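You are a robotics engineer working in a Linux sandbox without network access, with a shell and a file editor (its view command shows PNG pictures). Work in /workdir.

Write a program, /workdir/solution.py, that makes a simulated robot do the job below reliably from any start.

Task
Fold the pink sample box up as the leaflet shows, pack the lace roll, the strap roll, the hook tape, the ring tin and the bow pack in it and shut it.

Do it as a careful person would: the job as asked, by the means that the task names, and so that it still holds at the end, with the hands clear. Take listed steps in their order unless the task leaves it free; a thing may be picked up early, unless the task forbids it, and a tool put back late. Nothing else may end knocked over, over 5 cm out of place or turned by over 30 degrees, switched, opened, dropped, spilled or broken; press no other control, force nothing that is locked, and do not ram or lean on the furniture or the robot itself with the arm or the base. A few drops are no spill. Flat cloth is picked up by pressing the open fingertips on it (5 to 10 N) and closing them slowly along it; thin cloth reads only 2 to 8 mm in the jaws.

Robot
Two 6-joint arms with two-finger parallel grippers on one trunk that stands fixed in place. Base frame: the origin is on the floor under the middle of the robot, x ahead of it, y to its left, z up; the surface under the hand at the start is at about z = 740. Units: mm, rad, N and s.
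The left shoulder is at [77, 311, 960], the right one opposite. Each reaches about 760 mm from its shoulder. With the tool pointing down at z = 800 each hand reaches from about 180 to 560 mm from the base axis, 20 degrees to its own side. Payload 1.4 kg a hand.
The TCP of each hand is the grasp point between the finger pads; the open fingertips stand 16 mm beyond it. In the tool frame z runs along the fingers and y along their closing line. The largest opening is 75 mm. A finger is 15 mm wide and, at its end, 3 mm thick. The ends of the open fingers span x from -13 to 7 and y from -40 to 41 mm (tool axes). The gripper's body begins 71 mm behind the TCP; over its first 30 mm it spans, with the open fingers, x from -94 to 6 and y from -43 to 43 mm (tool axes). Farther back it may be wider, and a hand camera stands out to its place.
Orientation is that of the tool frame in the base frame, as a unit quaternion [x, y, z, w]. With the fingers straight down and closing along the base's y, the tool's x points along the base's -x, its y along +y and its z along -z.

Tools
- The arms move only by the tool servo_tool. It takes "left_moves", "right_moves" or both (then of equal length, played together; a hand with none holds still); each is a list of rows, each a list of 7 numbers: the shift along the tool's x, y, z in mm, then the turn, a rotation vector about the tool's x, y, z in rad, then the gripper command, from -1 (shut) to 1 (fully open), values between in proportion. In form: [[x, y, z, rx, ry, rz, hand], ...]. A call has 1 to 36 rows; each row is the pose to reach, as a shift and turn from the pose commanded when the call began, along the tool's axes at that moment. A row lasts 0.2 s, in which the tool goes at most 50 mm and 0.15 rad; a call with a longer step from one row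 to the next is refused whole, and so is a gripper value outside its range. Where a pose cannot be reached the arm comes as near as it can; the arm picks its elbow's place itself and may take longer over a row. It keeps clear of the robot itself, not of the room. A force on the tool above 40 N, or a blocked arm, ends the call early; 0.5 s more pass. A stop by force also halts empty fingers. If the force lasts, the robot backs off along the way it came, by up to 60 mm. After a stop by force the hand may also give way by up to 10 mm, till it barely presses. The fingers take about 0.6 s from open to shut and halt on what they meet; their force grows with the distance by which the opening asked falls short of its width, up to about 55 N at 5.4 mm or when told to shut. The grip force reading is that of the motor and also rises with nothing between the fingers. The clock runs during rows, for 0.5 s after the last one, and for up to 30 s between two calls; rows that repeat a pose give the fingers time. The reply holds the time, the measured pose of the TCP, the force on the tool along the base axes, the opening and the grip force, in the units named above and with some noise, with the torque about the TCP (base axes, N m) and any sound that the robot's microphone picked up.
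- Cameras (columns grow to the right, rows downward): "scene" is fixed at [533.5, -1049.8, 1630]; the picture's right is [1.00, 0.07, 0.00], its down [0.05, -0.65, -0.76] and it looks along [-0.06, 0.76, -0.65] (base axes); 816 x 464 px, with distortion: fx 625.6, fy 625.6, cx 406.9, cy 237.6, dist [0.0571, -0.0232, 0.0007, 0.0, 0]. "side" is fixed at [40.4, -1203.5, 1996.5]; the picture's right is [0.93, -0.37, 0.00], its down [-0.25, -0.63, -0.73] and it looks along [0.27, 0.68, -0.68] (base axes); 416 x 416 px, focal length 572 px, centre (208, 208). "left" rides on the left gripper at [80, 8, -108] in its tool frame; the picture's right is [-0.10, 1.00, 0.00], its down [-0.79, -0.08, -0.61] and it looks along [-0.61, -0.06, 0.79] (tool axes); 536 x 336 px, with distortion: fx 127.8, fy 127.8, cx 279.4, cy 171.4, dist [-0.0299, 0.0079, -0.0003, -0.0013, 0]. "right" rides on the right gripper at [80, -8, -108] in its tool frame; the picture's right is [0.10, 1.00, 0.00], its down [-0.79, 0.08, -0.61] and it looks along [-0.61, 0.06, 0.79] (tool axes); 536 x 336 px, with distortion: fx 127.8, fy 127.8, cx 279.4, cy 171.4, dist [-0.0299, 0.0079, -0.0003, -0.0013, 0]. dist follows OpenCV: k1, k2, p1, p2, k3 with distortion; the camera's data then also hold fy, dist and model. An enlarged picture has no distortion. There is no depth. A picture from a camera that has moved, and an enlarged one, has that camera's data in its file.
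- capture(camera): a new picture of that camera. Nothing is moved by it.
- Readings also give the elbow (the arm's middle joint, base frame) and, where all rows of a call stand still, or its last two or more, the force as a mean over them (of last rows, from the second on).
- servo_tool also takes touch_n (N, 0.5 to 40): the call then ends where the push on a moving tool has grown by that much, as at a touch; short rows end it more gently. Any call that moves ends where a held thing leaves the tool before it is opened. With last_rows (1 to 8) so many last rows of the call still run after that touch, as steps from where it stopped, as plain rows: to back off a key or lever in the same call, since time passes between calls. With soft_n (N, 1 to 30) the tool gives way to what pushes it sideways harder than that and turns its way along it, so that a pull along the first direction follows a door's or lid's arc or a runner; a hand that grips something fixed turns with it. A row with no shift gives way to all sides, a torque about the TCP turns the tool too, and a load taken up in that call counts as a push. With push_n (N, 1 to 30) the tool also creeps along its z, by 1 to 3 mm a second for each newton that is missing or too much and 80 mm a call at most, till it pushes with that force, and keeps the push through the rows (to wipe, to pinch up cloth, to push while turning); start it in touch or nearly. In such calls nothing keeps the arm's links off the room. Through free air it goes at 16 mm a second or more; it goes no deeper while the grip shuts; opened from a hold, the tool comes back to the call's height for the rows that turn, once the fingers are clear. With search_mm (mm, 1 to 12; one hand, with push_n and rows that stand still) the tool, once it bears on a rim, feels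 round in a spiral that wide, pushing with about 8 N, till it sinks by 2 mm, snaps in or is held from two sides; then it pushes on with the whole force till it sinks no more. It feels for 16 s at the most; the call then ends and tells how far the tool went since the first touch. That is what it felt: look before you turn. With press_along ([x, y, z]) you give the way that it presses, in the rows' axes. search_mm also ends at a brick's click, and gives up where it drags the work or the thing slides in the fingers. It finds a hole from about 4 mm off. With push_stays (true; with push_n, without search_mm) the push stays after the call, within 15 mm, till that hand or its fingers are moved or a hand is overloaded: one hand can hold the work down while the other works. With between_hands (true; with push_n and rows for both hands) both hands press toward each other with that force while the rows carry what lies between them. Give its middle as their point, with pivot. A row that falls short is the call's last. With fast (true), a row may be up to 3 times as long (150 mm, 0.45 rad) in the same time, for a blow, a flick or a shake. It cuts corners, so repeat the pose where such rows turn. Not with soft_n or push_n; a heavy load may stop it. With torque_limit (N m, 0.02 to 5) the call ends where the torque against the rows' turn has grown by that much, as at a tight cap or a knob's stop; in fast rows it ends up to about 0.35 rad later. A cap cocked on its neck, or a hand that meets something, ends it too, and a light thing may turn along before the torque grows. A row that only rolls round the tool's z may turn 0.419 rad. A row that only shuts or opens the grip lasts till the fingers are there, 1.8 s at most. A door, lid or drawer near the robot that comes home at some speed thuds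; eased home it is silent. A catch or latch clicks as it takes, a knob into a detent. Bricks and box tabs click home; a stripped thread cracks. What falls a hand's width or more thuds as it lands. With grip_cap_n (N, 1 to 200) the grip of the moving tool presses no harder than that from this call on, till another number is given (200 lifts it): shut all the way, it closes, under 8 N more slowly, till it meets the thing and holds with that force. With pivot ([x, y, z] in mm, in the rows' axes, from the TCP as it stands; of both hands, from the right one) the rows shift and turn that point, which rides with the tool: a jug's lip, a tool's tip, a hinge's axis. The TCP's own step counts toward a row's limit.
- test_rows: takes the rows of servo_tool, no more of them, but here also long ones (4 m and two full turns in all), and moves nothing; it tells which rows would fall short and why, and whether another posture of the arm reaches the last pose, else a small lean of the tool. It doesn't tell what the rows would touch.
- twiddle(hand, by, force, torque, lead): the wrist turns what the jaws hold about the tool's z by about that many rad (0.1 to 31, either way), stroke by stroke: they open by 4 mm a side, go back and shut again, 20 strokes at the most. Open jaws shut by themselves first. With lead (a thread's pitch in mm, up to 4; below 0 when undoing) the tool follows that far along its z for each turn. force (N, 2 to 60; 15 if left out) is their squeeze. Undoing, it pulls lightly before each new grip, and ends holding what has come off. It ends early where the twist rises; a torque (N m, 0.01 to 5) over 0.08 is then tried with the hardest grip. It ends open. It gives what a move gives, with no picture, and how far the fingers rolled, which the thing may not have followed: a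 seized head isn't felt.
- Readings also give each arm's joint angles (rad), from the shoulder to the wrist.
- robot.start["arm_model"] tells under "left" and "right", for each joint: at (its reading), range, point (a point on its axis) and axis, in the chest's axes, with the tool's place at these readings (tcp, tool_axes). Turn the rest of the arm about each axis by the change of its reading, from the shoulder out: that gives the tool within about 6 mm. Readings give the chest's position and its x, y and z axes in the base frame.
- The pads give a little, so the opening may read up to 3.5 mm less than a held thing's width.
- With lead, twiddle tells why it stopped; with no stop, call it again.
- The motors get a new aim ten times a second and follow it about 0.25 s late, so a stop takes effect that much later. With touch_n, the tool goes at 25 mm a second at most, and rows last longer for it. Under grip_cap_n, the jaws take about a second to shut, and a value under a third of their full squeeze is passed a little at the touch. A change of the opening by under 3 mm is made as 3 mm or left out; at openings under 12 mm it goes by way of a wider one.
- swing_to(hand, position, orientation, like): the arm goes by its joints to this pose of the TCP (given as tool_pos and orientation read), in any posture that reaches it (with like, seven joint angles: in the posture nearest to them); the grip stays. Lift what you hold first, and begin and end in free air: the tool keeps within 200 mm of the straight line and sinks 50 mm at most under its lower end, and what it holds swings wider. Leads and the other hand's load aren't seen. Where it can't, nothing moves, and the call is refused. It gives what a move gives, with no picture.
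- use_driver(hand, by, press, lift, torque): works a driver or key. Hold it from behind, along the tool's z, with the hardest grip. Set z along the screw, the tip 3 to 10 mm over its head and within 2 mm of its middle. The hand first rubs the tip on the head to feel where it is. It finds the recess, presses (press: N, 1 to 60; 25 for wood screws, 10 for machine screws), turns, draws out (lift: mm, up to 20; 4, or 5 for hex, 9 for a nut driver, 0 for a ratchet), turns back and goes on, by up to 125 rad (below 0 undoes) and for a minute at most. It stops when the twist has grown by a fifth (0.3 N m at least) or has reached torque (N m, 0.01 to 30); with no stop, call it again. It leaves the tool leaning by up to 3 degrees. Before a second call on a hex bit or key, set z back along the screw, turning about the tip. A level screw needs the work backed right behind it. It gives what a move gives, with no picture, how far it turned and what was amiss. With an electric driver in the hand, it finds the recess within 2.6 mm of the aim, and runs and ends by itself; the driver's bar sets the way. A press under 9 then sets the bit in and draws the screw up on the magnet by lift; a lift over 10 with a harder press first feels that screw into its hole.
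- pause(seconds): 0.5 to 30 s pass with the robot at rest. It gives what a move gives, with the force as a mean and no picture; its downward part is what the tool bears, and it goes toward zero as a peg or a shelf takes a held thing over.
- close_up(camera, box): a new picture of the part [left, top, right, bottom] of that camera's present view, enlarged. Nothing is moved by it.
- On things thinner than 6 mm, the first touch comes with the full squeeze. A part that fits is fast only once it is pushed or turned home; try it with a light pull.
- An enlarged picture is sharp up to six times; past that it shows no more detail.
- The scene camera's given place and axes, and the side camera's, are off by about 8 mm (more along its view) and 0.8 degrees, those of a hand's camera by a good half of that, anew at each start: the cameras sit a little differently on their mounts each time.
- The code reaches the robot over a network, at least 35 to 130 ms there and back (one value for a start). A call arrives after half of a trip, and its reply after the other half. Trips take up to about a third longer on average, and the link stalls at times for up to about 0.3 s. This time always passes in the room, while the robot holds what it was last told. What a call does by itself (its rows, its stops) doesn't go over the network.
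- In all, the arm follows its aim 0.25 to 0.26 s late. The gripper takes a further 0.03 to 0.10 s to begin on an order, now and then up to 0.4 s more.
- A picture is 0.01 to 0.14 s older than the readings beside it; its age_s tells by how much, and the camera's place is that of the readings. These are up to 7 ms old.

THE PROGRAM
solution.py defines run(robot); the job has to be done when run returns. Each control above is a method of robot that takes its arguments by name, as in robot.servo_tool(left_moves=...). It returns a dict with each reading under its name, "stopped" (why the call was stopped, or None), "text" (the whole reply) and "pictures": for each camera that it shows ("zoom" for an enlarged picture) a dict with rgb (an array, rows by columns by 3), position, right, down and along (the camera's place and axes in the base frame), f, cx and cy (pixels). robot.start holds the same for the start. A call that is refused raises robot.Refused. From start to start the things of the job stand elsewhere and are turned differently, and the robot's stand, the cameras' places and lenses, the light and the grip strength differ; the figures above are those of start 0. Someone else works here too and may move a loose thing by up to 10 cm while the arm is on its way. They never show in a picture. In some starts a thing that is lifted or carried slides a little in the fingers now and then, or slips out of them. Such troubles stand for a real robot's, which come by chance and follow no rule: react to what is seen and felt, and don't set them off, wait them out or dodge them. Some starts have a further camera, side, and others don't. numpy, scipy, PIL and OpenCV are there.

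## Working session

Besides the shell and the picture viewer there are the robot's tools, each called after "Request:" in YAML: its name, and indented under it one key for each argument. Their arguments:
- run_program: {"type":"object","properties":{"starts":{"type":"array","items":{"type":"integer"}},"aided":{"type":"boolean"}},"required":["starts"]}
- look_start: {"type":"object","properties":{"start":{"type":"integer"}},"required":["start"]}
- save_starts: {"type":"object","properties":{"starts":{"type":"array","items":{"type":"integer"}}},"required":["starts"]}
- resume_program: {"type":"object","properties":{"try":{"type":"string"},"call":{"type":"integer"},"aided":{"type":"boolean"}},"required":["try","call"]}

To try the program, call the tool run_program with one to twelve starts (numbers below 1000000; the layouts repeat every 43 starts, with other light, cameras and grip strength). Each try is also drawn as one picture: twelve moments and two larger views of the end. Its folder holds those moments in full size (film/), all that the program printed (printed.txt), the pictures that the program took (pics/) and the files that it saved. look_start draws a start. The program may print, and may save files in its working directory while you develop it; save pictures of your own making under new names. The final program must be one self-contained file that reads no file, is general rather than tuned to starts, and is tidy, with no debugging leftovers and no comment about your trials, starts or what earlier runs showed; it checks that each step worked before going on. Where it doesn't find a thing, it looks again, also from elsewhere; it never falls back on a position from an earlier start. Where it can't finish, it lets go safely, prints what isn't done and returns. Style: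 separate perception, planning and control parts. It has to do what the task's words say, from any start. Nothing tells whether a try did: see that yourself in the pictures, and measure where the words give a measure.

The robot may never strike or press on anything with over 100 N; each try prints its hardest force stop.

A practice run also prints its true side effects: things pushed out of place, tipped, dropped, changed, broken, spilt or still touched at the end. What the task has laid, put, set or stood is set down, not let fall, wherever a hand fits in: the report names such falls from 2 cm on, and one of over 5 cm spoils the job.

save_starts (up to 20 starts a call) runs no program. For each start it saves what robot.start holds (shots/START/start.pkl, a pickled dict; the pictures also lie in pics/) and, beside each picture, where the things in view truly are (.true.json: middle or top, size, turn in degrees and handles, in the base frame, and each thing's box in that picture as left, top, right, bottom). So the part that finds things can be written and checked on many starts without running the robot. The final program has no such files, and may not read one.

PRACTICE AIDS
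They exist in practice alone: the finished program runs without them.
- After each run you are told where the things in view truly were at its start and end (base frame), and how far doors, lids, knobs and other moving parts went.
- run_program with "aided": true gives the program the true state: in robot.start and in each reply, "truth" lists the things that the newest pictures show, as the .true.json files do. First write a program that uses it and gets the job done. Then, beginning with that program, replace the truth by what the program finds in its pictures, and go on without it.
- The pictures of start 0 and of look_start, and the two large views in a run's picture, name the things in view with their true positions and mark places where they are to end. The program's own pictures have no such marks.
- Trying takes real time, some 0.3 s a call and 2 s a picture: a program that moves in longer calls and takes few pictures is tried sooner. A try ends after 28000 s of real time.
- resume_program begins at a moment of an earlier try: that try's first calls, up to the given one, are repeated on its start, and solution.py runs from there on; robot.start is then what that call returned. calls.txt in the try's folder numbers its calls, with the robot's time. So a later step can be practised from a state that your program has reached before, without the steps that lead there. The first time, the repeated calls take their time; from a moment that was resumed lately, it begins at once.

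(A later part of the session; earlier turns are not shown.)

```bash
cd /workdir; cat w/mock.py; cat w/mk.py; cat w/practice.py
```

```text
"""Kinematic mock: eyes are stubbed, folds take the expected result. mock.py start"""
import sys,pickle,json,numpy as np,glob,time
from scipy.spatial.transform import Rotation as Rot
def load(extra=''):
    ns={}; exec(compile(''.join(open(f).read() for f in sorted(glob.glob('/workdir/n/*.py')))+open('/workdir/w/practice.py').read()+extra,'sol','exec'),ns); ns['LOG']['offline']=True; return ns
def truth(n):
    th={}
    for f in glob.glob('/workdir/shots/%d/pics/*.true.json'%n):
        for t in json.load(open(f))['things']: th[t['name']]=t
    return th
class Mock:
    class Refused(Exception): pass
    def __init__(s,n):
        s.start=pickle.load(open('/workdir/shots/%d/start.pkl'%n,'rb')); s.r={k:v for k,v in s.start.items() if k not in('pictures','arm_model','truth')}; s.r['time_s']=0; s.shut=3
    def servo_tool(s,**k):
        for side in ('left','right'):
            rows=k.get(side+'_moves')
            if not rows: continue
            assert len(rows)<=36; a=np.array([[0]*7]+rows); assert abs(a[:,6]).max()<=1
            assert np.linalg.norm(np.diff(a[:,:3],axis=0),axis=1).max()<=50,'step'
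            assert (Rot.from_rotvec(a[:-1,3:6]).inv()*Rot.from_rotvec(a[1:,3:6])).magnitude().max()<=0.15,'turn'
            R=Rot.from_quat(s.r[side+'_orientation']); r=rows[-1]
            s.r[side+'_tool_pos']=list(np.array(s.r[side+'_tool_pos'])+R.apply(r[:3])); R=R*Rot.from_rotvec(r[3:6]); s.r[side+'_orientation']=list(R.as_quat())
            s.r[side+'_width']=max((r[6]+1)*37.5,s.shut); n=len(rows)
        s.r['time_s']+=0.2*n+0.7
        return dict(s.r,stopped=None,text='time_s')
    def pause(s,seconds): s.r['time_s']+=seconds; return dict(s.r,stopped=None,text='time_s')
def setup(n,ns,edge=None):
    m=Mock(n); job=ns['Job'](m); ns['LOG']['job']=job; th=truth(n); b=th['pink sample box']; level=ns['level']; e=job.eyes
    e.carton=ns['Carton'](level(*b['centre'][:2],740,b['yaw']*np.pi/180))
    for t in job.room.things: t.place=level(*th[t.name]['centre'][:2],740,th[t.name]['yaw']*np.pi/180)
    try: vars(job.room).update(json.load(open('/workdir/w/rooms.json'))[str(n)])
    except Exception: job.room.near_edge=edge or 260; job.room.leaflet_foot=job.room.near_edge+400; job.room.leaflet_span=(-150,250); job.room.ends=(-520,640)
    def look(arm,drift=3):
        e.carton=e.carton.folded(e.outcomes[0]); e.outcomes=[{}]; ns['LOG']['looks']=ns['LOG'].get('looks',0)+1; return e.carton
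    job.skills.look=look; job.skills.refind=lambda *a:None; job.take_stock=lambda:None
    old=job.skills.transfer
    def transfer(pick,put):
        m.shut=pick.span; old(pick,put); m.shut=3
    job.skills.transfer=transfer
    old2=job.skills.lock_front
    def lock(*a):
        m.shut=10; old2(*a); m.shut=3
    job.skills.lock_front=lock
    return m,job
if __name__=='__main__':
    ns=load(); m,job=setup(int(sys.argv[1]),ns); t=time.time()
    job.fold_and_pack(); print('cpu',time.time()-t,'calls',ns['LOG']['n'],'looks',ns['LOG']['looks'])
"""mk.py [final] | [extra.py] [run:start:call] : build solution.py"""
import sys,glob,pickle,zlib,base64
parts=''.join(open(f).read() for f in sorted(glob.glob('/workdir/n/*.py')))
if sys.argv[1:]!=['final']:
    parts+=open('/workdir/w/practice.py').read()
    for a in sys.argv[1:]:
        if ':' in a:
            r,st,n=map(int,a.split(':')); s=pickle.load(open('/workdir/runs/%03d_start%d/log.pkl'%(r,st),'rb'))['states'][n]
            parts+='RESUME=%r\n'%base64.b64encode(zlib.compress(pickle.dumps(s)))
        else: parts+=open(a).read()
open('/workdir/solution.py','w').write(parts)

# ---- practice scaffolding (logging only) ----
import pickle, time, base64, zlib, traceback
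np.set_printoptions(precision=1, suppress=True, linewidth=200)
def short(k): return ''.join(w[0] for w in k.split()) if ' ' in k else k
ARMKEYS = 'adrift mount offsets flex eye cast bias commanded wanted passed play load opening goal reading q width'.split()
def state_of(job):
    e = job.eyes; r = job.room
    return copy.deepcopy(dict(arms=[{**{k: getattr(a, k) for k in ARMKEYS if hasattr(a, k)}, 'aim_': vars(a.aim)} for a in job.arms],
        cams=[{k: v for k, v in vars(e.cameras[a]).items() if k != 'arm'} for a in job.arms],
        carton=e.carton and (e.carton.place, e.carton.folds), spreads=e.spreads, outcomes=e.outcomes, clicks=job.rig.clicks,
        room={k: v for k, v in vars(r).items() if k != 'things'}, things=[(t.place, t.packed) for t in r.things], n=LOG['n'], gauge=LOG['gauge']))
def restore(job, s):
    e = job.eyes; s = copy.deepcopy(s)
    for a, d, c in zip(job.arms, s['arms'], s['cams']):
        aim = d.pop('aim_'); vars(a).update(d); a.aim = Aim(None); vars(a.aim).update(aim); vars(e.cameras[a]).update(c, arm=a)
    e.carton = s['carton'] and Carton(*s['carton']); e.spreads, e.outcomes, job.rig.clicks = s['spreads'], s['outcomes'], s['clicks']
    vars(job.room).update(s['room']); LOG['gauge'] = s.get('gauge', np.eye(4))
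    for t, (p, k) in zip(job.room.things, s['things']): t.place, t.packed, t.seen = p, k, p is not None
LOG = dict(moves=[], n=0, truth={}, fresh=[], shots=[], states={}, job=None, time=0, old={}, gauge=np.eye(4))
def say(*a):
    if LOG.get('offline') or a[0] in ('FINISHED', 'FAILED'): print('%d/%ds' % (LOG['n'], LOG['time']), *a, flush=True)
    if not LOG.get('offline'): print('%d/%ds' % (LOG['n'], LOG['time']), *a, file=open('log.txt', 'a'), flush=True)
def flush():
    if LOG.get('offline'): return
    pickle.dump(dict(shots=LOG['shots'], states=LOG['states'], kin=[vars(a.kin) for a in LOG['job'].arms]), open('log.pkl', 'wb'))
def true_carton():
    T = LOG['truth']; b = T.get('pink sample box')
    return b and Carton(LOG['gauge'] @ level(*b['centre'][:2], 740, b['yaw'] * DEG), {k: t['now'] for k, t in T.items() if 'now' in t})
def wrap(cls, name):
    def deco(f):
        old = getattr(cls, name); setattr(cls, name, lambda *a, **k: f(old, *a, **k))
    return deco
@wrap(Rig, 'call')
def _(old, self, name, **k):
    r = old(self, name, **k); LOG['n'] += 1; LOG['time'] = r.get('time_s', LOG['time'])
    if name == 'close_up':
        LOG['reply'] = r; LOG['fresh'] = [t['name'].replace('pink sample box ', '') for t in r.get('truth', [])]
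        for t in r.get('truth', []): LOG['truth'][t['name'].replace('pink sample box ', '')] = t
    else:
        extra = [l for l in r['text'].split('\n') if not l.startswith(('left_', 'right_', 'time_s', 'chest', 'stops so', 'left joints', 'right joints'))]
        if extra: say('NOTE', extra)
    return r
@wrap(Eyes, 'shoot')
def _(old, self, arm, points=None, box=None):
    v = old(self, arm, points, box)
    if not LOG.get('offline'):
        p = dict(LOG['reply']['pictures']['zoom']); p['rgb'] = cv2.imencode('.png', p['rgb'])[1]
        LOG['shots'].append(dict(n=LOG['n'], side=arm.side, picture=p, state=state_of(LOG['job']), truth=dict(LOG['truth']), fresh=LOG['fresh'], doing=LOG['job'].doing))
        v.shot = LOG['shots'][-1]
    return v
def errors(c):
    t = true_carton()
    if not t: return ''
    bad = ' '.join('%s:%+.0f' % (short(k), c.folds[k] - t.folds[k]) for k in NAMES if k in LOG['fresh'] and abs(c.folds[k] - t.folds[k]) > 1.6)
    return 'err %s %.1f %s' % (c.place[:3, 3] - t.place[:3, 3], wrapped(yaw_of(c.place) - yaw_of(t.place)) / DEG, bad)
@wrap(Eyes, 'track')
def _(old, self, view, drift):
    t0 = time.process_time(); ok = old(self, view, drift); f = self.fit; c = f.carton
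    if hasattr(view, 'shot'): view.shot['drift'] = drift
    ch = ' '.join('%s=%.0f' % (short(k), v) for k, v in c.folds.items() if abs(v - LOG['old'].get(k, 0)) > 2.5)
    if ok: LOG['old'] = {k: v if abs(v - LOG['old'].get(k, 0)) > 2.5 else LOG['old'].get(k, 0) for k, v in c.folds.items()}
    say(' see', view.arm.side[0], '' if ok else 'BAD', '%.2f/%d/%.2f' % (f.share, f.support.sum(), f.stray), '(%d %d %d)' % (*c.place[:2, 3], yaw_of(c.place) / DEG), ch, '|', errors(c), '%.1fs' % (time.process_time() - t0))
    return ok
@wrap(Eyes, 'sight_blank')
def _(old, self, view):
    ok = old(self, view)
    if hasattr(view, 'shot'): view.shot['blank'] = True
    if ok and true_carton(): LOG['gauge'] = self.carton.place @ inverse(true_carton().place) @ LOG['gauge']
    say(' blank', view.arm.side[0], ok, ('miss %.1f' % self.calibration.miss[-1], len(self.calibration.sightings), len(self.calibration.places), str(self.carton.place[:3, 3])) if ok else '')
    return ok
def thing_error(t):
    T = LOG['truth'].get(t.name)
    if t.place is None or not T: return '%s -' % t.name
    return '%s %s%s%s' % (t.name.split()[0], t.place[:2, 3] - apply(LOG['gauge'], T['centre'])[:2], '' if t.is_round else ' %.0f' % ((yaw_of(t.place) / DEG - T['yaw'] + 90) % 180 - 90), ' TILT %s' % T['tilt'] if T['tilt'] else '')
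@wrap(Eyes, 'find_things')
def _(old, self, views, reach=None):
    things = [t for t in self.room.things if not t.seen]; m = old(self, views, reach); say(' things', '; '.join(thing_error(t) + ' %.2f' % t.score for t in things)); return m
@wrap(Eyes, 'find_room')
def _(old, self, views):
    ok = old(self, views); r = self.room; say(' room', ok, r.near_edge, np.array(r.ends), r.leaflet_foot, np.array(r.leaflet_span), [a.cast.round(2).tolist() for a in self.rig.arms]); return ok
@wrap(Eyes, 'spot')
def _(old, self, view, thing, reach=None):
    s, p = old(self, view, thing, reach)
    if reach and reach < 50:
        t = copy.copy(thing); t.place = p; say(' spot %.2f' % s, thing_error(t), 'moved', p[:2, 3] - thing.place[:2, 3])
        if hasattr(view, 'shot'): view.shot['spot'] = thing.name, reach
    return s, p
def describe(m):
    d = {**vars(getattr(m, 'roll', m)), **vars(m)}; d = {**(vars(d['grip']) if 'grip' in d else {}), **d}
    return '%s(%s %s)' % (type(m).__name__, m.arm.side[0], ' '.join('%s=%s' % (k, d[k]) for k in ('name', 'side', 'lean', 'along', 'spot', 'turn', 'tilt', 'first', 'follow') if k in d))
for _name in 'raise_panel crease bend_back draw drag fold_ear lock_front crease_lid stand_lid shut_lid transfer'.split():
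    @wrap(Skills, _name)
    def _(old, self, *a, _name=_name):
        say('>>', _name, ' '.join(describe(m) if hasattr(m, 'arm') else str(m) for m in a), 'cost %.1f' % LOG.get('cost', -1))
        try: return old(self, *a)
        except Trouble as t:
            say('TROUBLE', str(t)[:100]); [say('      ', m[2]) for m in LOG['moves'][-3:]]; raise
        finally: flush()
@wrap(Planner, 'meet')
def _(old, self, *a):
    r = old(self, *a); LOG['cost'] = r[0]; return r
@wrap(Planner, 'grasps')
def _(old, self, *a):
    r = old(self, *a); LOG['cost'] = r[0]; return r
@wrap(Planner, 'best_place')
def _(old, self, carton, *a):
    t0 = time.process_time(); cost = LOG.get('cost', -1); p, things = old(self, carton, *a)
    say('best_place from cost %.1f:' % cost, None if p is None else 'stay' if p is carton.place else (p[:2, 3], round(yaw_of(p) / DEG)), [t.name for t in things or []], '%.0fs' % (time.process_time() - t0)); return p, things
@wrap(Planner, 'route')
def _(old, self, arm, *a):
    way, cost = old(self, arm, *a)
    if cost > 2.5: say('route', arm.side, 'cost %.1f' % cost)
    return way, cost
@wrap(Skills, 'stroke')
def _(old, self, grip, dip, squeeze, peak):
    n = LOG['n']; r = old(self, grip, dip, squeeze, peak)
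    say('  stroke dip %d sq %.0f peak %.0f' % (dip, squeeze, peak), r, ' '.join(w for k, w, _ in LOG['moves'] if k > n and not w.startswith('7') ), 'true %.0f' % grip.rest(true_carton()) if true_carton() else '')
    return r
@wrap(Rig, 'move')
def _(old, self, paths, **k):
    try: return old(self, paths, **k)
    finally:
        for a in paths:
            P = inverse(LOG['job'].skills.carton.place)
            LOG['moves'] = LOG['moves'][-15:] + [(LOG['n'], '%.1f/%.0f' % (a.width, a.squeeze), '%d %s tip %s aim %s F %s ask %.0f w %.1f/%.0f' % (
                LOG['n'], a.side[0], apply(P @ a.true(), a.aim.tip).round(), apply(P @ a.aim.tool, a.aim.tip).round(), (P[:3, :3] @ a.force).round(), a.opening, a.width, a.squeeze))]
def mark(job):
    LOG['states'][LOG['n']] = state_of(job); say('== state:', job.doing)
@wrap(Job, 'arrange')
def _(old, self, *a):
    mark(self); return old(self, *a)
@wrap(Job, 'pack')
def _(old, self, thing):
    if not thing.packed: self.doing = thing.name; mark(self)
    return old(self, thing)
RESUME = None
def main(job): job.run()
def run(robot):
    if RESUME:
        s = pickle.loads(zlib.decompress(base64.b64decode(RESUME))); LOG['n'] = s['n']
        Camera.__init__, keep = lambda *a: None, Camera.__init__
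        robot.start.setdefault('pictures', {}).update({k: robot.start['pictures'].get(k) for k in SIDES})
        job = Job(robot); Camera.__init__ = keep; restore(job, s); job.survey = lambda: None
        for a in job.arms: a.read(robot.start)
    else:
        job = Job(robot)
    LOG['job'] = job
    for t in robot.start.get('truth', []): LOG['truth'][t['name'].replace('pink sample box ', '')] = t
    try:
        main(job); say('FINISHED')
    except (Trouble, robot.Refused) as t:
        say('FAILED', job.doing, repr(t))
    except Exception:
        traceback.print_exc(file=__import__('sys').stdout)
    finally:
        mark(job); flush()
```

```bash
cd /workdir; cat n/b_model.py | sed -n 60,269p
```

```text
        elbow = bend - self.crank
        q = np.stack([yaw * self.signs[0], lift, elbow, pitch - lift - elbow,
                      np.pi / 2 + np.arcsin(np.clip(-aside[2], -1, 1)) * self.signs[1],
                      np.arctan2(aside[0], aside[1]) * self.signs[2]], -1)
        return q, np.minimum(self.margin(q), 4 * (0.97 - c))

    def margin(self, q):
        return np.minimum(q - self.range[:, 0], self.range[:, 1] - q).min(-1)

    def gravity(self, q):
        """Joint torques from the arm's own weight."""
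        T, p, a = self.chain(q)
        centres = np.concatenate([(p[..., 1:3, :] + p[..., 2:4, :]) / 2, p[..., 3:5, :],
                                  carry(T, np.array([-44, 0, -100.0]))[..., None, :]], -2)
        levers = LINK_MASSES @ centres - LINK_MASSES.sum(1)[:, None] * p
        return -9.81e-3 * (a[..., 0] * levers[..., 1] - a[..., 1] * levers[..., 0])

    def balls(self, q, hand):
        """A hand's balls (x, y, z, radius), then those of the wrist and the links, in the base frame."""
        T, p, _ = self.chain(q)
        wrist = carry(T, self.wrist)
        spine = np.concatenate([p[..., 1:4, :], wrist[..., None, :]], -2)
        centres = np.concatenate([carry(T[..., None, :, :], hand[..., :3]), LINK_BALLS[:, :4] @ spine], -2)
        radii = np.r_[hand.reshape(-1, *hand.shape[-2:])[0, :, 3], LINK_BALLS[:, 4]]
        return np.concatenate([centres, np.broadcast_to(radii[:, None], centres.shape[:-1] + (1,))], -1)


def both_sides(balls):
    return [(x, side * y, z, r) for x, y, z, r in balls for side in (1, -1)]


# Shares of shoulder, elbow, forearm's end and wrist in each ball's centre; its radius.
LINK_BALLS = np.array([(0, 0, 0, 1, 36), (0, 0, 0.5, 0.5, 40)] + [(0, t, 1 - t, 0, 42) for t in (0, 0.2, 0.4, 0.6, 0.8, 1)]
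                      + [(t, 1 - t, 0, 0, 48) for t in (0.25, 0.5)])
FINGER_BALLS = np.array(both_sides([(x, 2, z, 2) for z in (14, 2, -12, -28, -46, -66) for x in (4, -5 - 0.74 * (14 - z))]
                                   + [(-20, 2, -46, 2), (1, 7, -28, 6), (0, 11, -46, 9)]))
HAND_CORE = [(-44, 0, -135, 34), (-44, 0, -178, 36), (84, 0, -108, 25), (50, 0, -135, 14), (15, 0, -138, 14)]
BODY_BALLS = np.array(both_sides([(-74, 23, -91, 20), (-44, 23, -91, 20), (-14, 23, -91, 20),
                                  (-70, 44, -118, 20), (-18, 44, -118, 20)]) + HAND_CORE, float)
# The wider envelope by which the robot keeps its hands apart.
GUARD_BALLS = np.array(both_sides([(8, 52, -5, 22), (-20, 45, -50, 16), (-88, 74, -132, 22), (-55, 78, -130, 20),
                                   (-22, 84, -130, 20), (-95, 28, -82, 16), (-20, 30, -92, 18)]) + HAND_CORE, float)


def hand_balls(width):
    """The fingers, this far open, and the gripper's body as balls in the tool frame."""
    spread = np.r_[np.sign(FINGER_BALLS[:, 1]), np.zeros(len(BODY_BALLS))][:, None] * [0, 0.5, 0, 0]
    return np.vstack([FINGER_BALLS, BODY_BALLS]) + np.asarray(width, float)[..., None, None] * spread


CARD = 2.8
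WALL = 47.0         # the height of a standing wall's top over the table


class Panel:
    """A convex piece of the blank, in the flat: its crease lies `at` from the base's middle, along `out`."""

    def __init__(self, parent, out, at, corners):
        self.parent, self.out = parent, np.array(out, float)
        self.crease = self.out * at + Z * CARD / 2
        self.axis = cross(self.out, Z)
        corners = np.array(corners, float)
        if cv2.contourArea(corners.astype(np.float32), True) < 0:
            corners = corners[::-1]
        self.corners = corners
        sides = np.roll(corners, -1, 0) - corners
        self.normals = unit(np.c_[sides[:, 1], -sides[:, 0]])
        self.offsets = np.sum(self.normals * corners, 1)
        reach = corners @ self.out[:2] - at
        self.depth = reach.max()
        self.edge = np.r_[corners[reach > self.depth - 1].mean(0), CARD / 2]      # the middle of its outer edge


def make_panels():
    """The blank. Its x points to the right side wall and its y from the front strip to the lid."""
    def band(half, near, far, far_half=None):
        far_half = far_half or half
        return [(-half, near), (half, near), (far_half, far), (-far_half, far)]

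    def mirrored(sign, corners):
        return [(sign * x, y) for x, y in corners]

    panels = {"base": Panel(None, Y, 0, band(101.5, -81.6, 81.6)),
              "front wall": Panel("base", -Y, 81.6, band(103.3, -81.6, -126.8)),
              "wall top": Panel("front wall", -Y, 126.8, band(98.8, -126.8, -133.3)),
              "inner wall": Panel("wall top", -Y, 133.3, band(98.8, -133.3, -176.5, 95.9)),
              "back wall": Panel("base", Y, 81.6, band(102.5, 81.6, 126.7)),
              "lid": Panel("back wall", Y, 126.7, band(98, 126.7, 279.6)),
              "lid flap": Panel("lid", Y, 279.6, band(92.4, 279.6, 316.3, 80.6))}
    for name, s in (("right", 1), ("left", -1)):
        panels[name + " side"] = Panel("base", s * X, 101.5, mirrored(
            s, [(101.5, -78.5), (146.5, -78.5), (146.5, 78.5), (101.5, 78.5)]))
        panels[name + " front ear"] = Panel(name + " side", -Y, 78.3, mirrored(
            s, [(104.3, -78.5), (104.3, -137.1), (134.5, -137.1), (144.6, -116.9), (144.6, -78.5)]))
        panels[name + " back ear"] = Panel(name + " side", Y, 78.3, mirrored(
            s, [(104.3, 78.5), (144.6, 78.5), (144.6, 110.4), (134.6, 130.5), (104.3, 130.5)]))
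        panels[name + " lid wing"] = Panel("lid", s * X, 97, mirrored(
            s, [(98, 132), (111, 138.1), (119.9, 148), (127.2, 159.6), (134.1, 173.4), (134.2, 258.5), (98, 272.8)]))
    return panels


PANELS = make_panels()
NAMES = list(PANELS)
# The panels' outlines as half planes (n, d), the same number for each.
OUTLINES = np.array([np.resize(np.c_[p.normals, p.offsets], (7, 3)) for p in PANELS.values()])


def outside(points):
    """How far points (..., panel, point, 2) lie outside their panels' outlines."""
    return np.max(OUTLINES[..., :2] @ np.swapaxes(points, -1, -2) - OUTLINES[..., 2:], -2)


@functools.lru_cache(512)
def folded_frames(angles):
    frames = []
    for panel, angle in zip(PANELS.values(), angles):
        parent = np.eye(4) if panel.parent is None else frames[NAMES.index(panel.parent)]
        frames.append(parent @ about(panel.axis, panel.crease, angle * DEG))
    return np.array(frames)


class Carton:
    """Where the box lies and how far each crease is folded."""

    def __init__(self, place, folds=None):
        self.place = place
        self.folds = {name: 0.0 for name in PANELS}
        self.folds.update(folds or {})

    def folded(self, folds):
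        return Carton(self.place, {**self.folds, **folds})

    def placed(self, place):
        return Carton(place, self.folds)

    def frames(self):
        """For each panel, the pose that takes its flat coordinates to the base frame."""
        return self.place @ folded_frames(tuple(self.folds.values()))

    def frame(self, name):
        return self.frames[NAMES.index(name)]

    def corners(self, name):
        corners = PANELS[name].corners
        return apply(self.frame(name), np.c_[corners, np.full(len(corners), CARD / 2)])


def card_gaps(frames, balls):
    """Distances (..., panel, ball) from balls to the panels."""
    local = (balls[..., None, :, :3] - frames[..., None, :3, 3]) @ frames[..., :3, :3]
    return np.hypot(np.maximum(outside(local[..., :2]), 0), local[..., 2] - CARD / 2) - balls[..., None, :, 3] - CARD / 2


class Thing:
    """Something to pack: a drum or a block that stands on the table."""

    def __init__(self, name, size, is_round):
        self.name, self.size, self.is_round = name, np.array(size, float), is_round
        self.height = self.size[2]
        self.radius = self.size[0] / 2 if is_round else length(self.size[:2]) / 2
        self.place = None           # the middle of its underside
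        self.seen = self.packed = False

    def corners(self, place=None):
        """Points whose convex hull it is."""
        turns = np.arange(0, 360, 15)
        outline = np.c_[cosd(turns), sind(turns)] if self.is_round else np.array([(1, 1), (-1, 1), (-1, -1), (1, -1)])
        points = [(*point, z) for z in (0, self.height) for point in outline * self.size[:2] / 2]
        return apply(self.place if place is None else place, points)

    def gaps(self, balls, place=None):
        local = np.abs(apply(inverse(self.place if place is None else place), balls[..., :3]) - Z * self.height / 2)
        if self.is_round:
            beside = np.maximum(length(local[..., :2]) - self.radius, 0)
        else:
            beside = length(np.maximum(local[..., :2] - self.size[:2] / 2, 0))
        return np.hypot(beside, np.maximum(local[..., 2] - self.height / 2, 0)) - balls[..., 3]


class Room:
    """The table, the leaflet that leans on its stand at the back, and the things to pack."""

    LEAFLET_LEAN = 0.2

    def __init__(self):
        self.height = 740.0
        # Until they have been seen, the bounds of the free space are taken to be tight.
        self.near_edge, self.ends = 0.0, (0.0, 0.0)
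        self.leaflet_foot, self.leaflet_span = 560.0, (-400.0, 400.0)
        self.things = [Thing("lace roll", (54, 54, 24), True), Thing("strap roll", (52, 52, 18), True),
                       Thing("hook tape", (48, 48, 28), True), Thing("ring tin", (47, 47, 20), True),
                       Thing("bow pack", (60, 40, 22), False)]

    @property
    def loose_things(self):
        return [thing for thing in self.things if not thing.packed]

    def leaflet_gaps(self, balls):
        before = self.leaflet_foot + self.LEAFLET_LEAN * (balls[..., 2] - self.height) - balls[..., 0]
        beside = np.maximum(self.leaflet_span[0] - balls[..., 1], balls[..., 1] - self.leaflet_span[1])
        return np.maximum(before, beside) - balls[..., 3]

    def shelf_gaps(self, balls):
        """Past the table's ends there may be furniture."""
        return np.minimum(balls[..., 1] - self.ends[0] + 120, self.ends[1] + 20 - balls[..., 1]) - balls[..., 3]

    def thing_gaps(self, balls, spare=()):
        gaps = [thing.gaps(balls) for thing in self.things if thing.place is not None and thing not in spare]
        return np.min(gaps + [np.full(balls.shape[:-1], np.inf)], 0)
```

```bash
cd /workdir; tail -n 25 w/mocks/0.txt | cut -c1-170; for i in 2 5 6; do echo "--- $i"; tail -n 9 w/mocks/$i.txt | cut -c1-170; done; cat w/rooms.json | head -c 1500
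```

```text
322/613s >> raise_panel Straddle(r name=right lid wing side=1 lean=0 along=0) 55 128 cost 0.1
350/665s >> overfold Overfold(r name=right lid wing side=1 lean=0 along=0) 89 cost 0.1
367/697s >> raise_panel Straddle(r name=lid flap side=-1 lean=0 along=0) 56 101.87878787878788 cost 0.3
394/748s >> crease_lid WingLift(r name=right lid wing side=1 lean=-20 along=-20.0 follow=0.5) Hold(l lean=12 spot=(0, 10) turn=90 tilt=0) cost 0.8
414/788s >> stand_lid LidPush(r name=back wall side=-1 lean=0 along=0) Hold(l lean=12 spot=(0, -20) turn=30 tilt=25) cost 1.3
432/829s >> transfer Grasp(l lean=0 turn=0) Grasp(l lean=0 turn=20) cost 0.0
452/862s >> transfer Grasp(l lean=-24 turn=0) Grasp(l lean=-24 turn=0) cost 0.6
470/891s >> transfer Grasp(r lean=-43 turn=120) Grasp(r lean=-43 turn=0) cost 3.1
489/929s >> transfer Grasp(r lean=-24 turn=160) Grasp(r lean=-24 turn=100) cost 1.7
509/968s >> transfer Grasp(r lean=0 turn=180) Grasp(r lean=0 turn=180) cost 0.1
528/1003s >> transfer Grasp(r lean=0 turn=180) Grasp(r lean=0 turn=180) cost 0.0
547/1028s >> transfer Grasp(r lean=0 turn=180) Grasp(r lean=0 turn=180) cost 0.0
566/1053s >> transfer Grasp(r lean=0 turn=180) Grasp(r lean=0 turn=180) cost 0.0
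585/1078s >> transfer Grasp(r lean=0 turn=180) Grasp(r lean=0 turn=180) cost 0.0
604/1103s >> transfer Grasp(r lean=0 turn=180) Grasp(r lean=0 turn=180) cost 0.0
623/1128s >> transfer Grasp(r lean=0 turn=180) Grasp(r lean=0 turn=180) cost 0.0
Traceback (most recent call last):
  File "/workdir/w/mock.py", line 48, in <module>
    job.fold_and_pack(); print('cpu',time.time()-t,'calls',ns['LOG']['n'],'looks',ns['LOG']['looks'])
    ~~~~~~~~~~~~~~~~~^^
  File "sol", line 2426, in fold_and_pack
  File "sol", line 2471, in <lambda>
  File "sol", line 2575, in _
  File "sol", line 2414, in pack
Trouble: it does not get into the box
--- 2
182/335s        182 r tip [  46. -104.  112.] aim [  86. -116.  109.] F [-0. -1. -1.] ask 40 w 40.0/0
folding in the right front ear: the right arm does not reach so far; trying again
Traceback (most recent call last):
  File "/workdir/w/mock.py", line 48, in <module>
    job.fold_and_pack(); print('cpu',time.time()-t,'calls',ns['LOG']['n'],'looks',ns['LOG']['looks'])
    ~~~~~~~~~~~~~~~~~^^
  File "sol", line 2422, in fold_and_pack
  File "sol", line 2347, in perform
Trouble: it does not stay as it should
--- 5
shutting the lid: the left arm does not reach so far; trying again
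614/1174s best_place from cost 2.9: stay [] 2s
614/1174s >> shut_lid LidPush(r name=back wall side=-1 lean=8 along=-25) Tuck(l name=front wall side=1 lean=-16 along=-30) cost 2.9
631/1209s TROUBLE the left arm does not reach so far
631/1209s        630 r tip [-26. -49.  47.] aim [-25. -49.  48.] F [-0. -1.  1.] ask 36 w 36.0/0
631/1209s        631 r tip [-24. 103.  15.] aim [-25.  75.  52.] F [-0. -1.  1.] ask 36 w 36.0/0
631/1209s        631 l tip [ 63. -61.  -2.] aim [ 30. -86.  85.] F [-0. -0. -0.] ask 0 w 3.0/0
shutting the lid: the left arm does not reach so far; trying again
cpu 47.790096282958984 calls 638 looks 69
--- 6
139/245s        139 r tip [-77.  87. 122.] aim [-88.  56. 112.] F [-0.  1. -1.] ask 75 w 75.0/0
creasing the left side: the right arm does not reach so far; trying again
Traceback (most recent call last):
  File "/workdir/w/mock.py", line 48, in <module>
    job.fold_and_pack(); print('cpu',time.time()-t,'calls',ns['LOG']['n'],'looks',ns['LOG']['looks'])
    ~~~~~~~~~~~~~~~~~^^
  File "sol", line 2422, in fold_and_pack
  File "sol", line 2347, in perform
Trouble: it does not stay as it should
{"1": {"near_edge": 219.67810355710844, "ends": [-465.0, 727.5], "leaflet_foot": 613.6781035571084, "leaflet_span": [-111.0, 303.0]}, "3": {"near_edge": 215.02806329179555, "ends": [-630.0, 565.0], "leaflet_foot": 609.0280632917955, "leaflet_span": [-342.0, 78.0]}, "5": {"near_edge": 315.87706061998813, "ends": [-570.0, 622.5], "leaflet_foot": 727.8770606199881, "leaflet_span": [-153.0, 264.0]}, "8": {"near_edge": 264.91069533738346, "ends": [-475.0, 715.0], "leaflet_foot": 664.9106953373835, "leaflet_span": [-93.0, 327.0]}, "19": {"near_edge": 306.8972721540405, "ends": [-520.0, 675.0], "leaflet_foot": 694.8972721540405, "leaflet_span": [-93.0, 321.0]}, "0":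 {"near_edge": 313.9207892803711, "ends": [-563.0, 629.0], "leaflet_foot": 685.9207892803711, "leaflet_span": [-108.0, 345.0]}, "2": {"near_edge": 221.25186174736382, "ends": [-569.0, 620.0], "leaflet_foot": 617.2518617473638, "leaflet_span": [-231.0, 186.0]}, "11": {"near_edge": 180.0, "ends": [-532.5, 665.0], "leaflet_foot": 558.9349768714641, "leaflet_span": [-174.0, 243.0]}}
```

```bash
cd /workdir; cat n/d_control.py; sed -n 1,60p n/b_model.py
```

```text
# ---------------------------------------------------------------------------
# Control: soft arms brought to true poses, with set forces
# ---------------------------------------------------------------------------

class Aim:
    """A true tool pose; the force that the point `tip` is to exert there; the opening to ask for."""

    def __init__(self, tool, width=None, force=None, tip=TIP):
        self.tool, self.width, self.tip = tool, width, np.asarray(tip, float)
        self.force = np.zeros(3) if force is None else force


def aim_tip(axes, point, width=None, force=None, tip=TIP):
    return Aim(pose(axes, point - axes @ tip), width, force, tip)


def shifted_aim(aim, shift):
    return Aim(shifted(aim.tool, shift), aim.width, None, aim.tip)


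class Arm:
    def __init__(self, side, start):
        self.side, self.sign = side, 1 if side == "left" else -1
        self.kin = Kinematics(start, side)
        self.mount, self.offsets, self.flex = np.eye(4), np.zeros(6), LINK_FLEX.copy()
        self.eye, self.cast = np.eye(4), np.zeros(2)        # its camera's misplacement and colour cast
        self.bias = np.zeros(6)
        self.read(start)
        self.resync()
        self.opening, self.adrift = min(75.0, self.width), False

    def read(self, reply):
        key = self.side + "_"
        if key + "tool_pos" in reply:
            self.reading = pose(Rotation.from_quat(reply[key + "orientation"]).as_matrix(), reply[key + "tool_pos"])
            self.q = self.kin.solve(self.reading)[0]
            self.force = np.array(reply.get(key + "mean force", reply[key + "ft_force"]))
            self.width, self.squeeze = reply[key + "width"], reply[key + "finger_force"]

    def resync(self):
        """Take the measured pose for the commanded one, as the robot does (to within some mm) at a stop."""
        self.commanded, self.wanted, self.passed = self.reading.copy(), self.q.copy(), self.q.copy()
        self.load, self.play = np.zeros(6), np.zeros(6)
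        self.aim = Aim(self.true())

    def pose_at(self, q, load=0):
        """Where the tool truly is at these joint readings."""
        return self.mount @ self.kin.forward(q + self.offsets + self.flex * (self.kin.gravity(q) - load))

    def true(self):
        return self.pose_at(self.q, self.load)

    def joints(self, tool):
        """The joint readings at which the tool truly has this pose, and their margin."""
        q, margin = self.kin.solve(inverse(self.mount) @ tool)
        q = q - self.offsets
        q = q - self.flex * self.kin.gravity(q)
        return q, np.minimum(margin, self.kin.margin(q))

    def pushing(self, q, tip, force):
        """The joints to command so that the tip exerts a force at these joints, and the torques of that force."""
        T, points, axes = self.kin.chain(q)
        torques = np.sum(np.cross(axes, carry(T, tip)[..., None, :] - points) * force[..., None, :], -1) / 1000
        return q + torques * (1 / STIFFNESS + self.flex), torques

    def row(self, q, opening):
        """The row for these joints, led through the backlash, and the pose that it commands."""
        self.play = np.clip(self.play + 2 * (q - self.passed), -BACKLASH, BACKLASH)
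        self.passed = q
        T = self.kin.forward(q + self.play)
        step = inverse(self.commanded) @ T
        return [*map(float, step[:3, 3]), *map(float, rotvec(step[:3, :3])), float(np.clip(opening / 37.5 - 1, -1, 1))], T


class Rig:
    """Both arms of the robot."""

    def __init__(self, robot):
        self.robot = robot
        self.arms = Arm("left", robot.start), Arm("right", robot.start)
        self.clicks = 0

    def other(self, arm):
        return self.arms[arm is self.arms[0]]

    def call(self, name, **arguments):
        reply = getattr(self.robot, name)(**arguments)
        for arm in self.arms:
            arm.read(reply)
        self.clicks += sum(line.count("click") for line in reply["text"].splitlines() if line.startswith("heard"))
        return reply

    def move(self, paths, step=30, turn=0.12, hold=0, swing=False, **options):
        """Lead arms through aims, straight or (swing) by their joints."""
        step, turn = min(step, 38), min(turn, 0.125)
        tracks = {arm: [(arm.wanted, arm.opening)] for arm in paths}
        for aims in zip(*paths.values()):
            legs = {}
            for arm, aim in zip(paths, aims):
                start, opening = tracks[arm][-1]
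                end = start
                if aim.tool is not None:
                    arm.goal = arm.joints(aim.tool)[0]
                    end, arm.load = arm.pushing(arm.goal, aim.tip, aim.force)
                    end, arm.aim = end + arm.bias, aim
                    if arm.kin.margin(end) < -0.02:
                        raise Trouble("the %s arm does not reach so far" % arm.side)
                legs[arm] = start, end, opening if aim.width is None else aim.width
            count = max(self.rows_needed(arm, *legs[arm][:2], step, turn, swing) for arm in paths)
            for arm, (start, end, opening) in legs.items():
                tracks[arm] += [(q, opening) for q in self.leg(arm, start, end, count, swing)]
        tracks = {arm: track[1:] + track[-1:] * hold for arm, track in tracks.items()}
        for first in range(0, len(next(iter(tracks.values()))), 36):
            rows = {arm: [arm.row(*point) for point in track[first:first + 36]] for arm, track in tracks.items()}
            reply = self.call("servo_tool", **{arm.side + "_moves": [r[0] for r in rows[arm]] for arm in paths}, **options)
            for arm in paths:
                arm.commanded = rows[arm][-1][1]
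                arm.wanted, arm.opening = tracks[arm][first + len(rows[arm]) - 1]
            if reply["stopped"] or "out of reach" in reply["text"]:
                reason = reply["stopped"] or "out of reach"
                for arm in paths:
                    arm.adrift = True
                    if reply["stopped"]:
                        arm.resync()
                raise (Slip if "left the tool" in reason else Trouble)("a move fell short: " + reason)

    @staticmethod
    def leg(arm, start, end, count, swing):
        shares = np.arange(1, count) / count
        if swing:
            return [start + t * (end - start) for t in shares] + [end]
        A, B = arm.kin.forward(start), arm.kin.forward(end)
        return [arm.kin.solve(between(A, B, t))[0] for t in shares] + [end]

    def rows_needed(self, arm, start, end, step, turn, swing):
        probes = 6 if swing else 1
        poses = [arm.kin.forward(q) for q in [start] + self.leg(arm, start, end, probes, swing)]
        strides = [inverse(A) @ B for A, B in zip(poses, poses[1:])]
        need = max(max(length(D[:3, 3]) / step, length(rotvec(D[:3, :3])) / turn) for D in strides)
        return max(1, int(np.ceil(need * probes)))

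    def anchor(self, arm):
        """In free air, after a move that fell short: have the robot and the arm's model agree on the commanded pose again."""
        if arm.adrift:
            arm.adrift, target = False, arm.reading.copy()
            try:
                self.call("swing_to", hand=arm.side, position=target[:3, 3].tolist(), like=np.insert(arm.q, 2, 0).tolist(),
                          orientation=Rotation.from_matrix(target[:3, :3]).as_quat().tolist())
            except self.robot.Refused:
                target = arm.reading.copy()
            arm.resync()
            arm.commanded = target

    def settle(self, arm, tolerance=0.8):
        """In free air: trim the command until the tool rests on its aim."""
        for _ in range(3):
            miss = inverse(arm.aim.tool) @ arm.true()
            if length(miss[:3, 3]) + 50 * length(rotvec(miss[:3, :3])) < tolerance:
                return
            arm.bias = np.clip(arm.bias + 0.7 * (arm.goal - arm.q), -0.04, 0.04)
            self.move({arm: [Aim(arm.aim.tool, tip=arm.aim.tip)]}, hold=2)

    def knead(self, arm, aims, **options):
        """A move in which the card may come off a finger, which the robot takes for a loss and stops at."""
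        for _ in range(3):
            with contextlib.suppress(Slip):
                return self.move({arm: aims}, **options)
            aims = aims[-1:]

    def grip(self, arm, width, hold=0, **options):
        self.move({arm: [Aim(None, width)]}, hold=hold, **options)

    def shift(self, arm, vector, **options):
        """Take the force off the tool, then move it without turning."""
        shares = (0, 1) if arm.aim.force.any() else (1,)
        self.move({arm: [Aim(shifted(arm.aim.tool, share * vector), tip=arm.aim.tip) for share in shares]}, **options)

    def wait(self, seconds):
        self.call("pause", seconds=seconds)



# ---------------------------------------------------------------------------
# Models: arm, hand, carton, the things to pack, and the room
# ---------------------------------------------------------------------------

JOINTS = [0, 1, 3, 4, 5, 6]                                  # the six that move, of the seven read
STIFFNESS = np.array([80, 80, 80, 10, 10, 10.0])             # N m per rad
BACKLASH = np.array([2, 5.5, 3, 3, 3.5, 2]) * 1e-3
LINK_FLEX = np.radians([0, 0.05, 0.15, 0.7, 1.1, 0])         # rad per N m that the readings miss
LINK_MASSES = np.triu(np.tile([1.5, 1.0, 0.45, 0.4, 0.7], (6, 1)), -1)      # what each joint bears, kg
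TIP = np.array([0, 0, 16.0])


class Kinematics:
    """One arm's chain. The methods take single values or stacks of them."""

    def __init__(self, start, side):
        model, chest = start["arm_model"][side], np.array(start["chest position"])
        self.at = np.array(model["at"])[JOINTS]
        self.range = np.array(model["range"])[JOINTS]
        self.points = np.array(model["point"])[JOINTS] + chest
        self.axes = unit(np.array(model["axis"])[JOINTS])
        self.spins = np.array([about(a, p, np.pi / 2) - about(a, p, -np.pi / 2) for a, p in zip(self.axes, self.points)]) / 2
        self.tool = pose(Rotation.from_matrix(np.array(model["tool_axes"]).T).as_matrix(), np.array(model["tcp"]) + chest)
        T, p, a = self.chain(np.array([0, 0, 0, 0, np.pi / 2, 0]))
        forearm = p[3] - p[2]
        self.origin, self.shoulder = p[0], p[1] - p[0]
        self.links = length(p[2] - p[1]), np.hypot(forearm[0], forearm[2]), p[4][2] - p[3][2]
        self.crank = np.arctan2(forearm[0], forearm[2])
        self.range[2, 0] = np.arccos(0.97) - self.crank         # the elbow is never quite stretched
        self.wrist = apply(inverse(T), [p[3][0], p[3][1], p[4][2]])
        self.upright = T[:3, :3]
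        self.signs = np.sign([a[0][2], a[4][0], a[5][2]])

    def chain(self, q):
        """The tool's pose, and a point on and the direction of each joint's axis."""
        angle = (q - self.at)[..., None, None]
        links = np.eye(4) + np.sin(angle) * self.spins + (1 - np.cos(angle)) * (self.spins @ self.spins)
        for j in range(1, 6):
            links[..., j, :, :] = links[..., j - 1, :, :] @ links[..., j, :, :]
        return links[..., 5, :, :] @ self.tool, carry(links, self.points), carry(links, self.axes) - links[..., :3, 3]

    def forward(self, q):
        return self.chain(q)[0]

    def solve(self, T):
        """Joint angles for a tool pose, and their margin to the ends of travel (below 0: no reach)."""
        upper, fore, last = self.links
        wx, wy, wz = np.moveaxis(carry(T, self.wrist) - self.origin, -1, 0)
        yaw = np.arctan2(wy, wx)
        rx, ry, rz = np.moveaxis(T[..., :3, :3] @ self.upright.T, (-2, -1), (0, 1))
        ahead, aside = np.cos(yaw) * rx + np.sin(yaw) * ry, np.cos(yaw) * ry - np.sin(yaw) * rx
        pitch = np.arctan2(ahead[2], rz[2]) % (2 * np.pi)
        out = np.hypot(wx, wy) - self.shoulder[0] - last * np.sin(pitch)
        up = wz - self.shoulder[2] - last * np.cos(pitch)
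        c = (out ** 2 + up ** 2 - upper ** 2 - fore ** 2) / (2 * upper * fore)
        bend = np.arccos(np.clip(c, -1, 1))
        lift = np.arctan2(out, up) - np.arctan2(fore * np.sin(bend), upper + fore * np.cos(bend))
        elbow = bend - self.crank
```

```bash
cd /workdir; sed -n 1,215p n/e_moves.py
```

```text
# ---------------------------------------------------------------------------
# Planning: the moves, each in many variants. A move has an arm, a dislike,
# and stages by which it is judged.
# ---------------------------------------------------------------------------

def crease_of(carton, name, along=0.0):
    """A point of a panel's crease, and the way out from it while the panel lies flat."""
    panel = PANELS[name]
    T = carton.frame(panel.parent)
    return apply(T, panel.crease + panel.axis * (panel.edge @ panel.axis + along)), T[:3, :3] @ panel.out


def peak_for(rest):
    """How far a crease has to be bent so that it springs back to this angle."""
    return rest / 0.66 + 14


class Straddle:
    """One hand across a crease: one finger stands on the parent panel, the other lifts the edge."""

    TILT = 32
    LEANS = -12, -6, 0, 6, 12

    def __init__(self, arm, name, side, lean, along, press=22):
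        self.arm, self.name, self.side, self.lean, self.along = arm, name, side, lean, along
        self.effort = 1.3 if name == "lid flap" else 1.08 if "wing" in name else 1      # short, wide panels are stiffer
        self.press = press * self.effort
        self.panels = (name, "inner wall") if name == "wall top" else (name,)
        self.depth = sum(PANELS[panel].depth for panel in self.panels)
        self.dislike = abs(lean) / 60 + (lean / 24) ** 2 + abs(along) / 300 + (22 - press) / 8

    def rest(self, carton):
        return sum(carton.folds[panel] for panel in self.panels)

    def axes(self, out, tilt):
        return frame(out * sind(tilt) - Z * cosd(tilt), y=(out * cosd(tilt) + Z * sind(tilt)) * self.side) \
            @ rot(self.lean * DEG * Y)

    def stand(self, carton, tilt, inset, height, width, press=0, ask=None):
        """The inner fingertip `inset` inside the crease and `height` over the card."""
        crease, out = crease_of(carton, self.name, self.along)
        axes = self.axes(out, tilt)
        tip = np.array([5 * np.clip(-10 * axes[2, 0], -1, 1), -self.side * width / 2, 16])
        return aim_tip(axes, crease - out * inset + Z * (CARD / 2 + height), ask, -Z * press, tip)

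    def clasp(self, carton, angle, radius, ask=None):
        """The fingers flat on both faces of the panel, their tips `radius` from the crease."""
        crease, out = crease_of(carton, self.name, self.along)
        return aim_tip(self.axes(out, angle - 90), crease + radius * (out * cosd(angle) + Z * sind(angle)), ask)

    def inset(self, rest):
        return min(68 - self.depth * cosd(rest), 0.7 * self.depth)

    def span(self, rest, tilt):
        """The opening at which the edge stays where it met the outer finger."""
        inset = self.inset(rest)
        rise = min(0.85, (max(0, self.depth * sind(rest) - 2) + inset * sind(tilt)) / self.depth)
        return self.depth * np.sqrt(1 - rise ** 2) + inset * cosd(tilt)

    def opening(self, inset, angle):
        """The opening at which the fully tilted hand has the panel at this angle."""
        beyond = (angle - 90 - self.TILT) * DEG
        if beyond < 0:
            return inset * cosd(self.TILT) - self.depth * np.sin(beyond) + CARD / 2
        return inset * (cosd(self.TILT) - sind(self.TILT) * np.tan(beyond)) + CARD / 2 / np.cos(beyond)

    def stances(self, carton, inset, steps):
        touch = self.panels + (PANELS[self.name].parent,)
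        return [Stage(self.stand(carton, tilt, inset, 0, width, self.press), carton, touch, width) for tilt, width in steps]

    def stages(self, carton):
        return self.stances(carton, self.inset(self.rest(carton)), ((-5, 75), (self.TILT, 45), (self.TILT, 25)))

    @classmethod
    def need(cls, arms, carton, name):
        reach = 25 if "wing" in name or name == "wall top" else 56
        return Need(carton, [cls(arm, name, side, lean, along * reach, press) for arm in arms for side in (1, -1)
                             for lean in cls.LEANS for along in (-1, -0.5, 0, 0.5, 1) for press in (22, 19.5)])


class Overfold(Straddle):
    """The same grip from farther inside: the outer fingertip passes over the crease and presses the panel down."""

    LEANS = -24, -16, -8, 0, 8, 16, 24

    @property
    def lag(self):
        """By how many degrees the panel stays behind the jaws, because the arm gives way."""
        return 12 if "wing" in self.name else 20

    def inset(self, rest):
        return min(69 - self.depth * cosd(rest), 48 if "wing" in self.name else 52)

    def stages(self, carton):
        return self.stances(carton, self.inset(self.rest(carton)), ((10, 75), (self.TILT, 28)))


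class Clasp:
    """A standing panel between the fingers: to draw the box to a place by it, or to bend it back."""

    def __init__(self, grip, ends):
        self.arm, self.grip, self.ends = grip.arm, grip, ends
        self.dislike = abs(grip.lean) / 60 + abs(grip.along) / 150

    def aim(self, carton, height=0, ask=None):
        return shifted_aim(self.grip.clasp(carton, carton.folds[self.grip.name], 17, ask), Z * height)

    def stages(self, carton):
        return [Stage(self.aim(state), state, (self.grip.name,), 30) for state in self.ends]

    @classmethod
    def need(cls, arms, names, states):
        return Need(states[0], [cls(Straddle(arm, name, side, lean, along), states) for arm in arms for name in names
                                for side in (1, -1) for lean in range(-30, 31, 10) for along in (-30, 0, 30)])


class Hold:
    """Fingertips pressed on a panel that lies on the table: both if the hand stands level, else shut."""

    def __init__(self, arm, spot, turn, lean, press, tilt=0, places=()):
        self.arm, self.spot, self.turn, self.lean, self.tilt, self.press = arm, spot, turn, lean, tilt, press
        self.width, self.places = 0 if tilt else 60, places
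        self.dislike = np.hypot(lean, tilt) / 60 + 0.2 * bool(tilt)

    def aim(self, carton, height=0, pressing=False):
        axes = carton.place[:3, :3] @ frame(-Z, x=heading(self.turn * DEG)) @ rot([self.tilt * DEG, self.lean * DEG, 0])
        tip = np.array([5 * np.clip(-10 * axes[2, 0], -1, 1), -3 * np.sign(axes[2, 1]) * bool(self.tilt), 16])
        return aim_tip(axes, apply(carton.place, [*self.spot, CARD + height]), self.width, -Z * self.press * pressing, tip)

    def stages(self, carton):
        flat = [name for name in ("base", "front wall", "wall top", "inner wall", "back wall", "lid") if abs(carton.folds[name]) < 10]
        return [Stage(self.aim(state, 0, True), state, flat, margin=self.press / 2)
                for state in [carton] + [carton.placed(place) for place in self.places]]

    @classmethod
    def options(cls, arms, spots, press, tilts=(0,), places=()):
        return [cls(arm, spot, turn, lean, press, tilt, places) for arm in arms for spot in spots for turn in range(0, 360, 30)
                for lean in (-24, -12, 0, 12, 24) for tilt in tilts]


def roles(arms, carton, direction):
    """The arm on the side to which this direction of the box points, and the other one."""
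    return arms[::-1] if (carton.place[:3, :3] @ direction)[1] < 0 else arms


class Roll:
    """An ear taken from above between the fingers and turned about its crease."""

    def __init__(self, arm, name, side, lean, first):
        self.arm, self.name, self.side, self.lean, self.first = arm, name, side, lean, first
        self.last = 154 if "back" in name else 143
        self.dislike = abs(lean) / 50 + (first / 40 if first < 30 else 0)

    def aim(self, carton, angle, height=0, ask=None):
        panel = PANELS[self.name]
        T = carton.folded({self.name: angle, panel.parent: 88 if angle > 30 else 94}).frame(self.name)
        up = X * np.sign(panel.edge[0])
        axes = frame(-up, x=panel.out * self.side) @ rot(self.lean * DEG * Y)
        point = panel.crease + up * 125 + panel.out * (34 + 6 * self.side)
        return aim_tip(T[:3, :3] @ axes, apply(T, point) + Z * height, ask)

    def stages(self, carton):
        touch = (self.name, PANELS[self.name].parent)
        return [Stage(self.aim(carton, a), carton.folded({self.name: a}), touch, 20) for a in (self.first, self.last, 70)]

    @classmethod
    def need(cls, arms, carton, name):
        rest = carton.folds[name]
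        rolls = [cls(arm, name, side, lean, first) for arm in arms for side in (1, -1) for lean in range(-24, 25, 8)
                 for first in ((0, 10, 20) if rest < 15 else (rest,))]
        spots = [(x, y) for x in (-40, 40) for y in (-150, -110, -40, 40, 160, 240)]
        return Need(carton, rolls, Hold.options(arms, spots, 12))


class RollOver:
    """The leading fingertip lifts the front strip by its edge, stands the wall up and rolls the rest in."""

    # inset from the crease, height, tilt, opening, push inward, push down; the wall's fold and the strip's
    LIFT = [(-88, 4, -25, 0, 4, 0, 0, 27), (-81, 17, -25, 0, 4.6, 0, 0, 42), (-72, 30, -25, 0, 4.3, -0.5, 6, 53),
            (-60, 43, -25, 0, 4, -1, 14, 59), (-46, 53, -25, 0, 4, -1, 26, 61), (-31, 61, -25, 0, 4, 0, 37, 63),
            (-14, 66, -25, 0, 3.8, 1.3, 50, 65), (6, 67, -18, 0, 3.2, 2.6, 66, 66), (28, 63, -6, 0, 1.8, 4.2, 87, 68)]
    # The jaws open over the strip, and the outer finger comes down behind the wall.
    CATCH = [(31, 62, -6, 50, 1.2, 4.2, 88, 70), (33, 55, -25, 50, 0.8, 5.5, 86, 80), (34, 52, -24, 44, 0.6, 6, 86, 84)]
    ROLL = [(36, 44, -18, 42, 0.5, 8), (34, 33, -10, 39, 0.5, 10), (29, 23, -3, 34, 0, 10), (23, 14, 0, 27, 0, 7), (20, 9, 0, 23, 0, 3)]
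    PANELS = "front wall", "wall top", "inner wall", "left front ear", "right front ear"

    def __init__(self, arm, side, lean, along):
        self.arm, self.grip = arm, Straddle(arm, "front wall", side, lean, along)
        self.dislike = self.grip.dislike + abs(along) / 100

    def aim(self, carton, step, ask=None):
        inset, height, tilt, width, inward, down = step[:6]
        aim = self.grip.stand(carton, tilt, inset, height - CARD, width, ask=width if ask is None else ask)
        aim.force = inward * carton.place[:3, 1] - down * Z
        return aim

    def from_rest(self, carton):
        """The lift's steps from where the strip's edge rests now; a strip that is folded more takes a lower arc."""
        wall, strip = carton.folds["front wall"], carton.folds["wall top"] + carton.folds["inner wall"]
        _, y, z = apply(inverse(carton.place) @ carton.frame("inner wall"), PANELS["inner wall"].edge)
        inset, height, scale = y - PANELS["front wall"].crease[1], max(3, z - 17), 1 - max(0, strip - 60) / 160
        return [(inset - gap, height, -25, 0, 0, 0, wall, strip) for gap in (20, 8)] + \
            [(step[0] * scale, step[1] * scale, *step[2:]) for step in self.LIFT if step[0] * scale > inset or step[6] > 80]

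    def stages(self, carton):
        steps = self.from_rest(carton)
        return [Stage(self.aim(carton, step), carton.folded({"front wall": step[6], "wall top": step[7], "inner wall": 0}), self.PANELS)
                for step in steps[1:-2:3] + steps[-1:] + self.CATCH[1:2]]

    @classmethod
    def need(cls, arms, carton):
        arm, helper = roles(arms, carton, -Y)
        return Need(carton, [cls(arm, side, lean, along) for side in (1, -1) for lean in range(-24, 25, 8) for along in (-20, 0, 20)],
```

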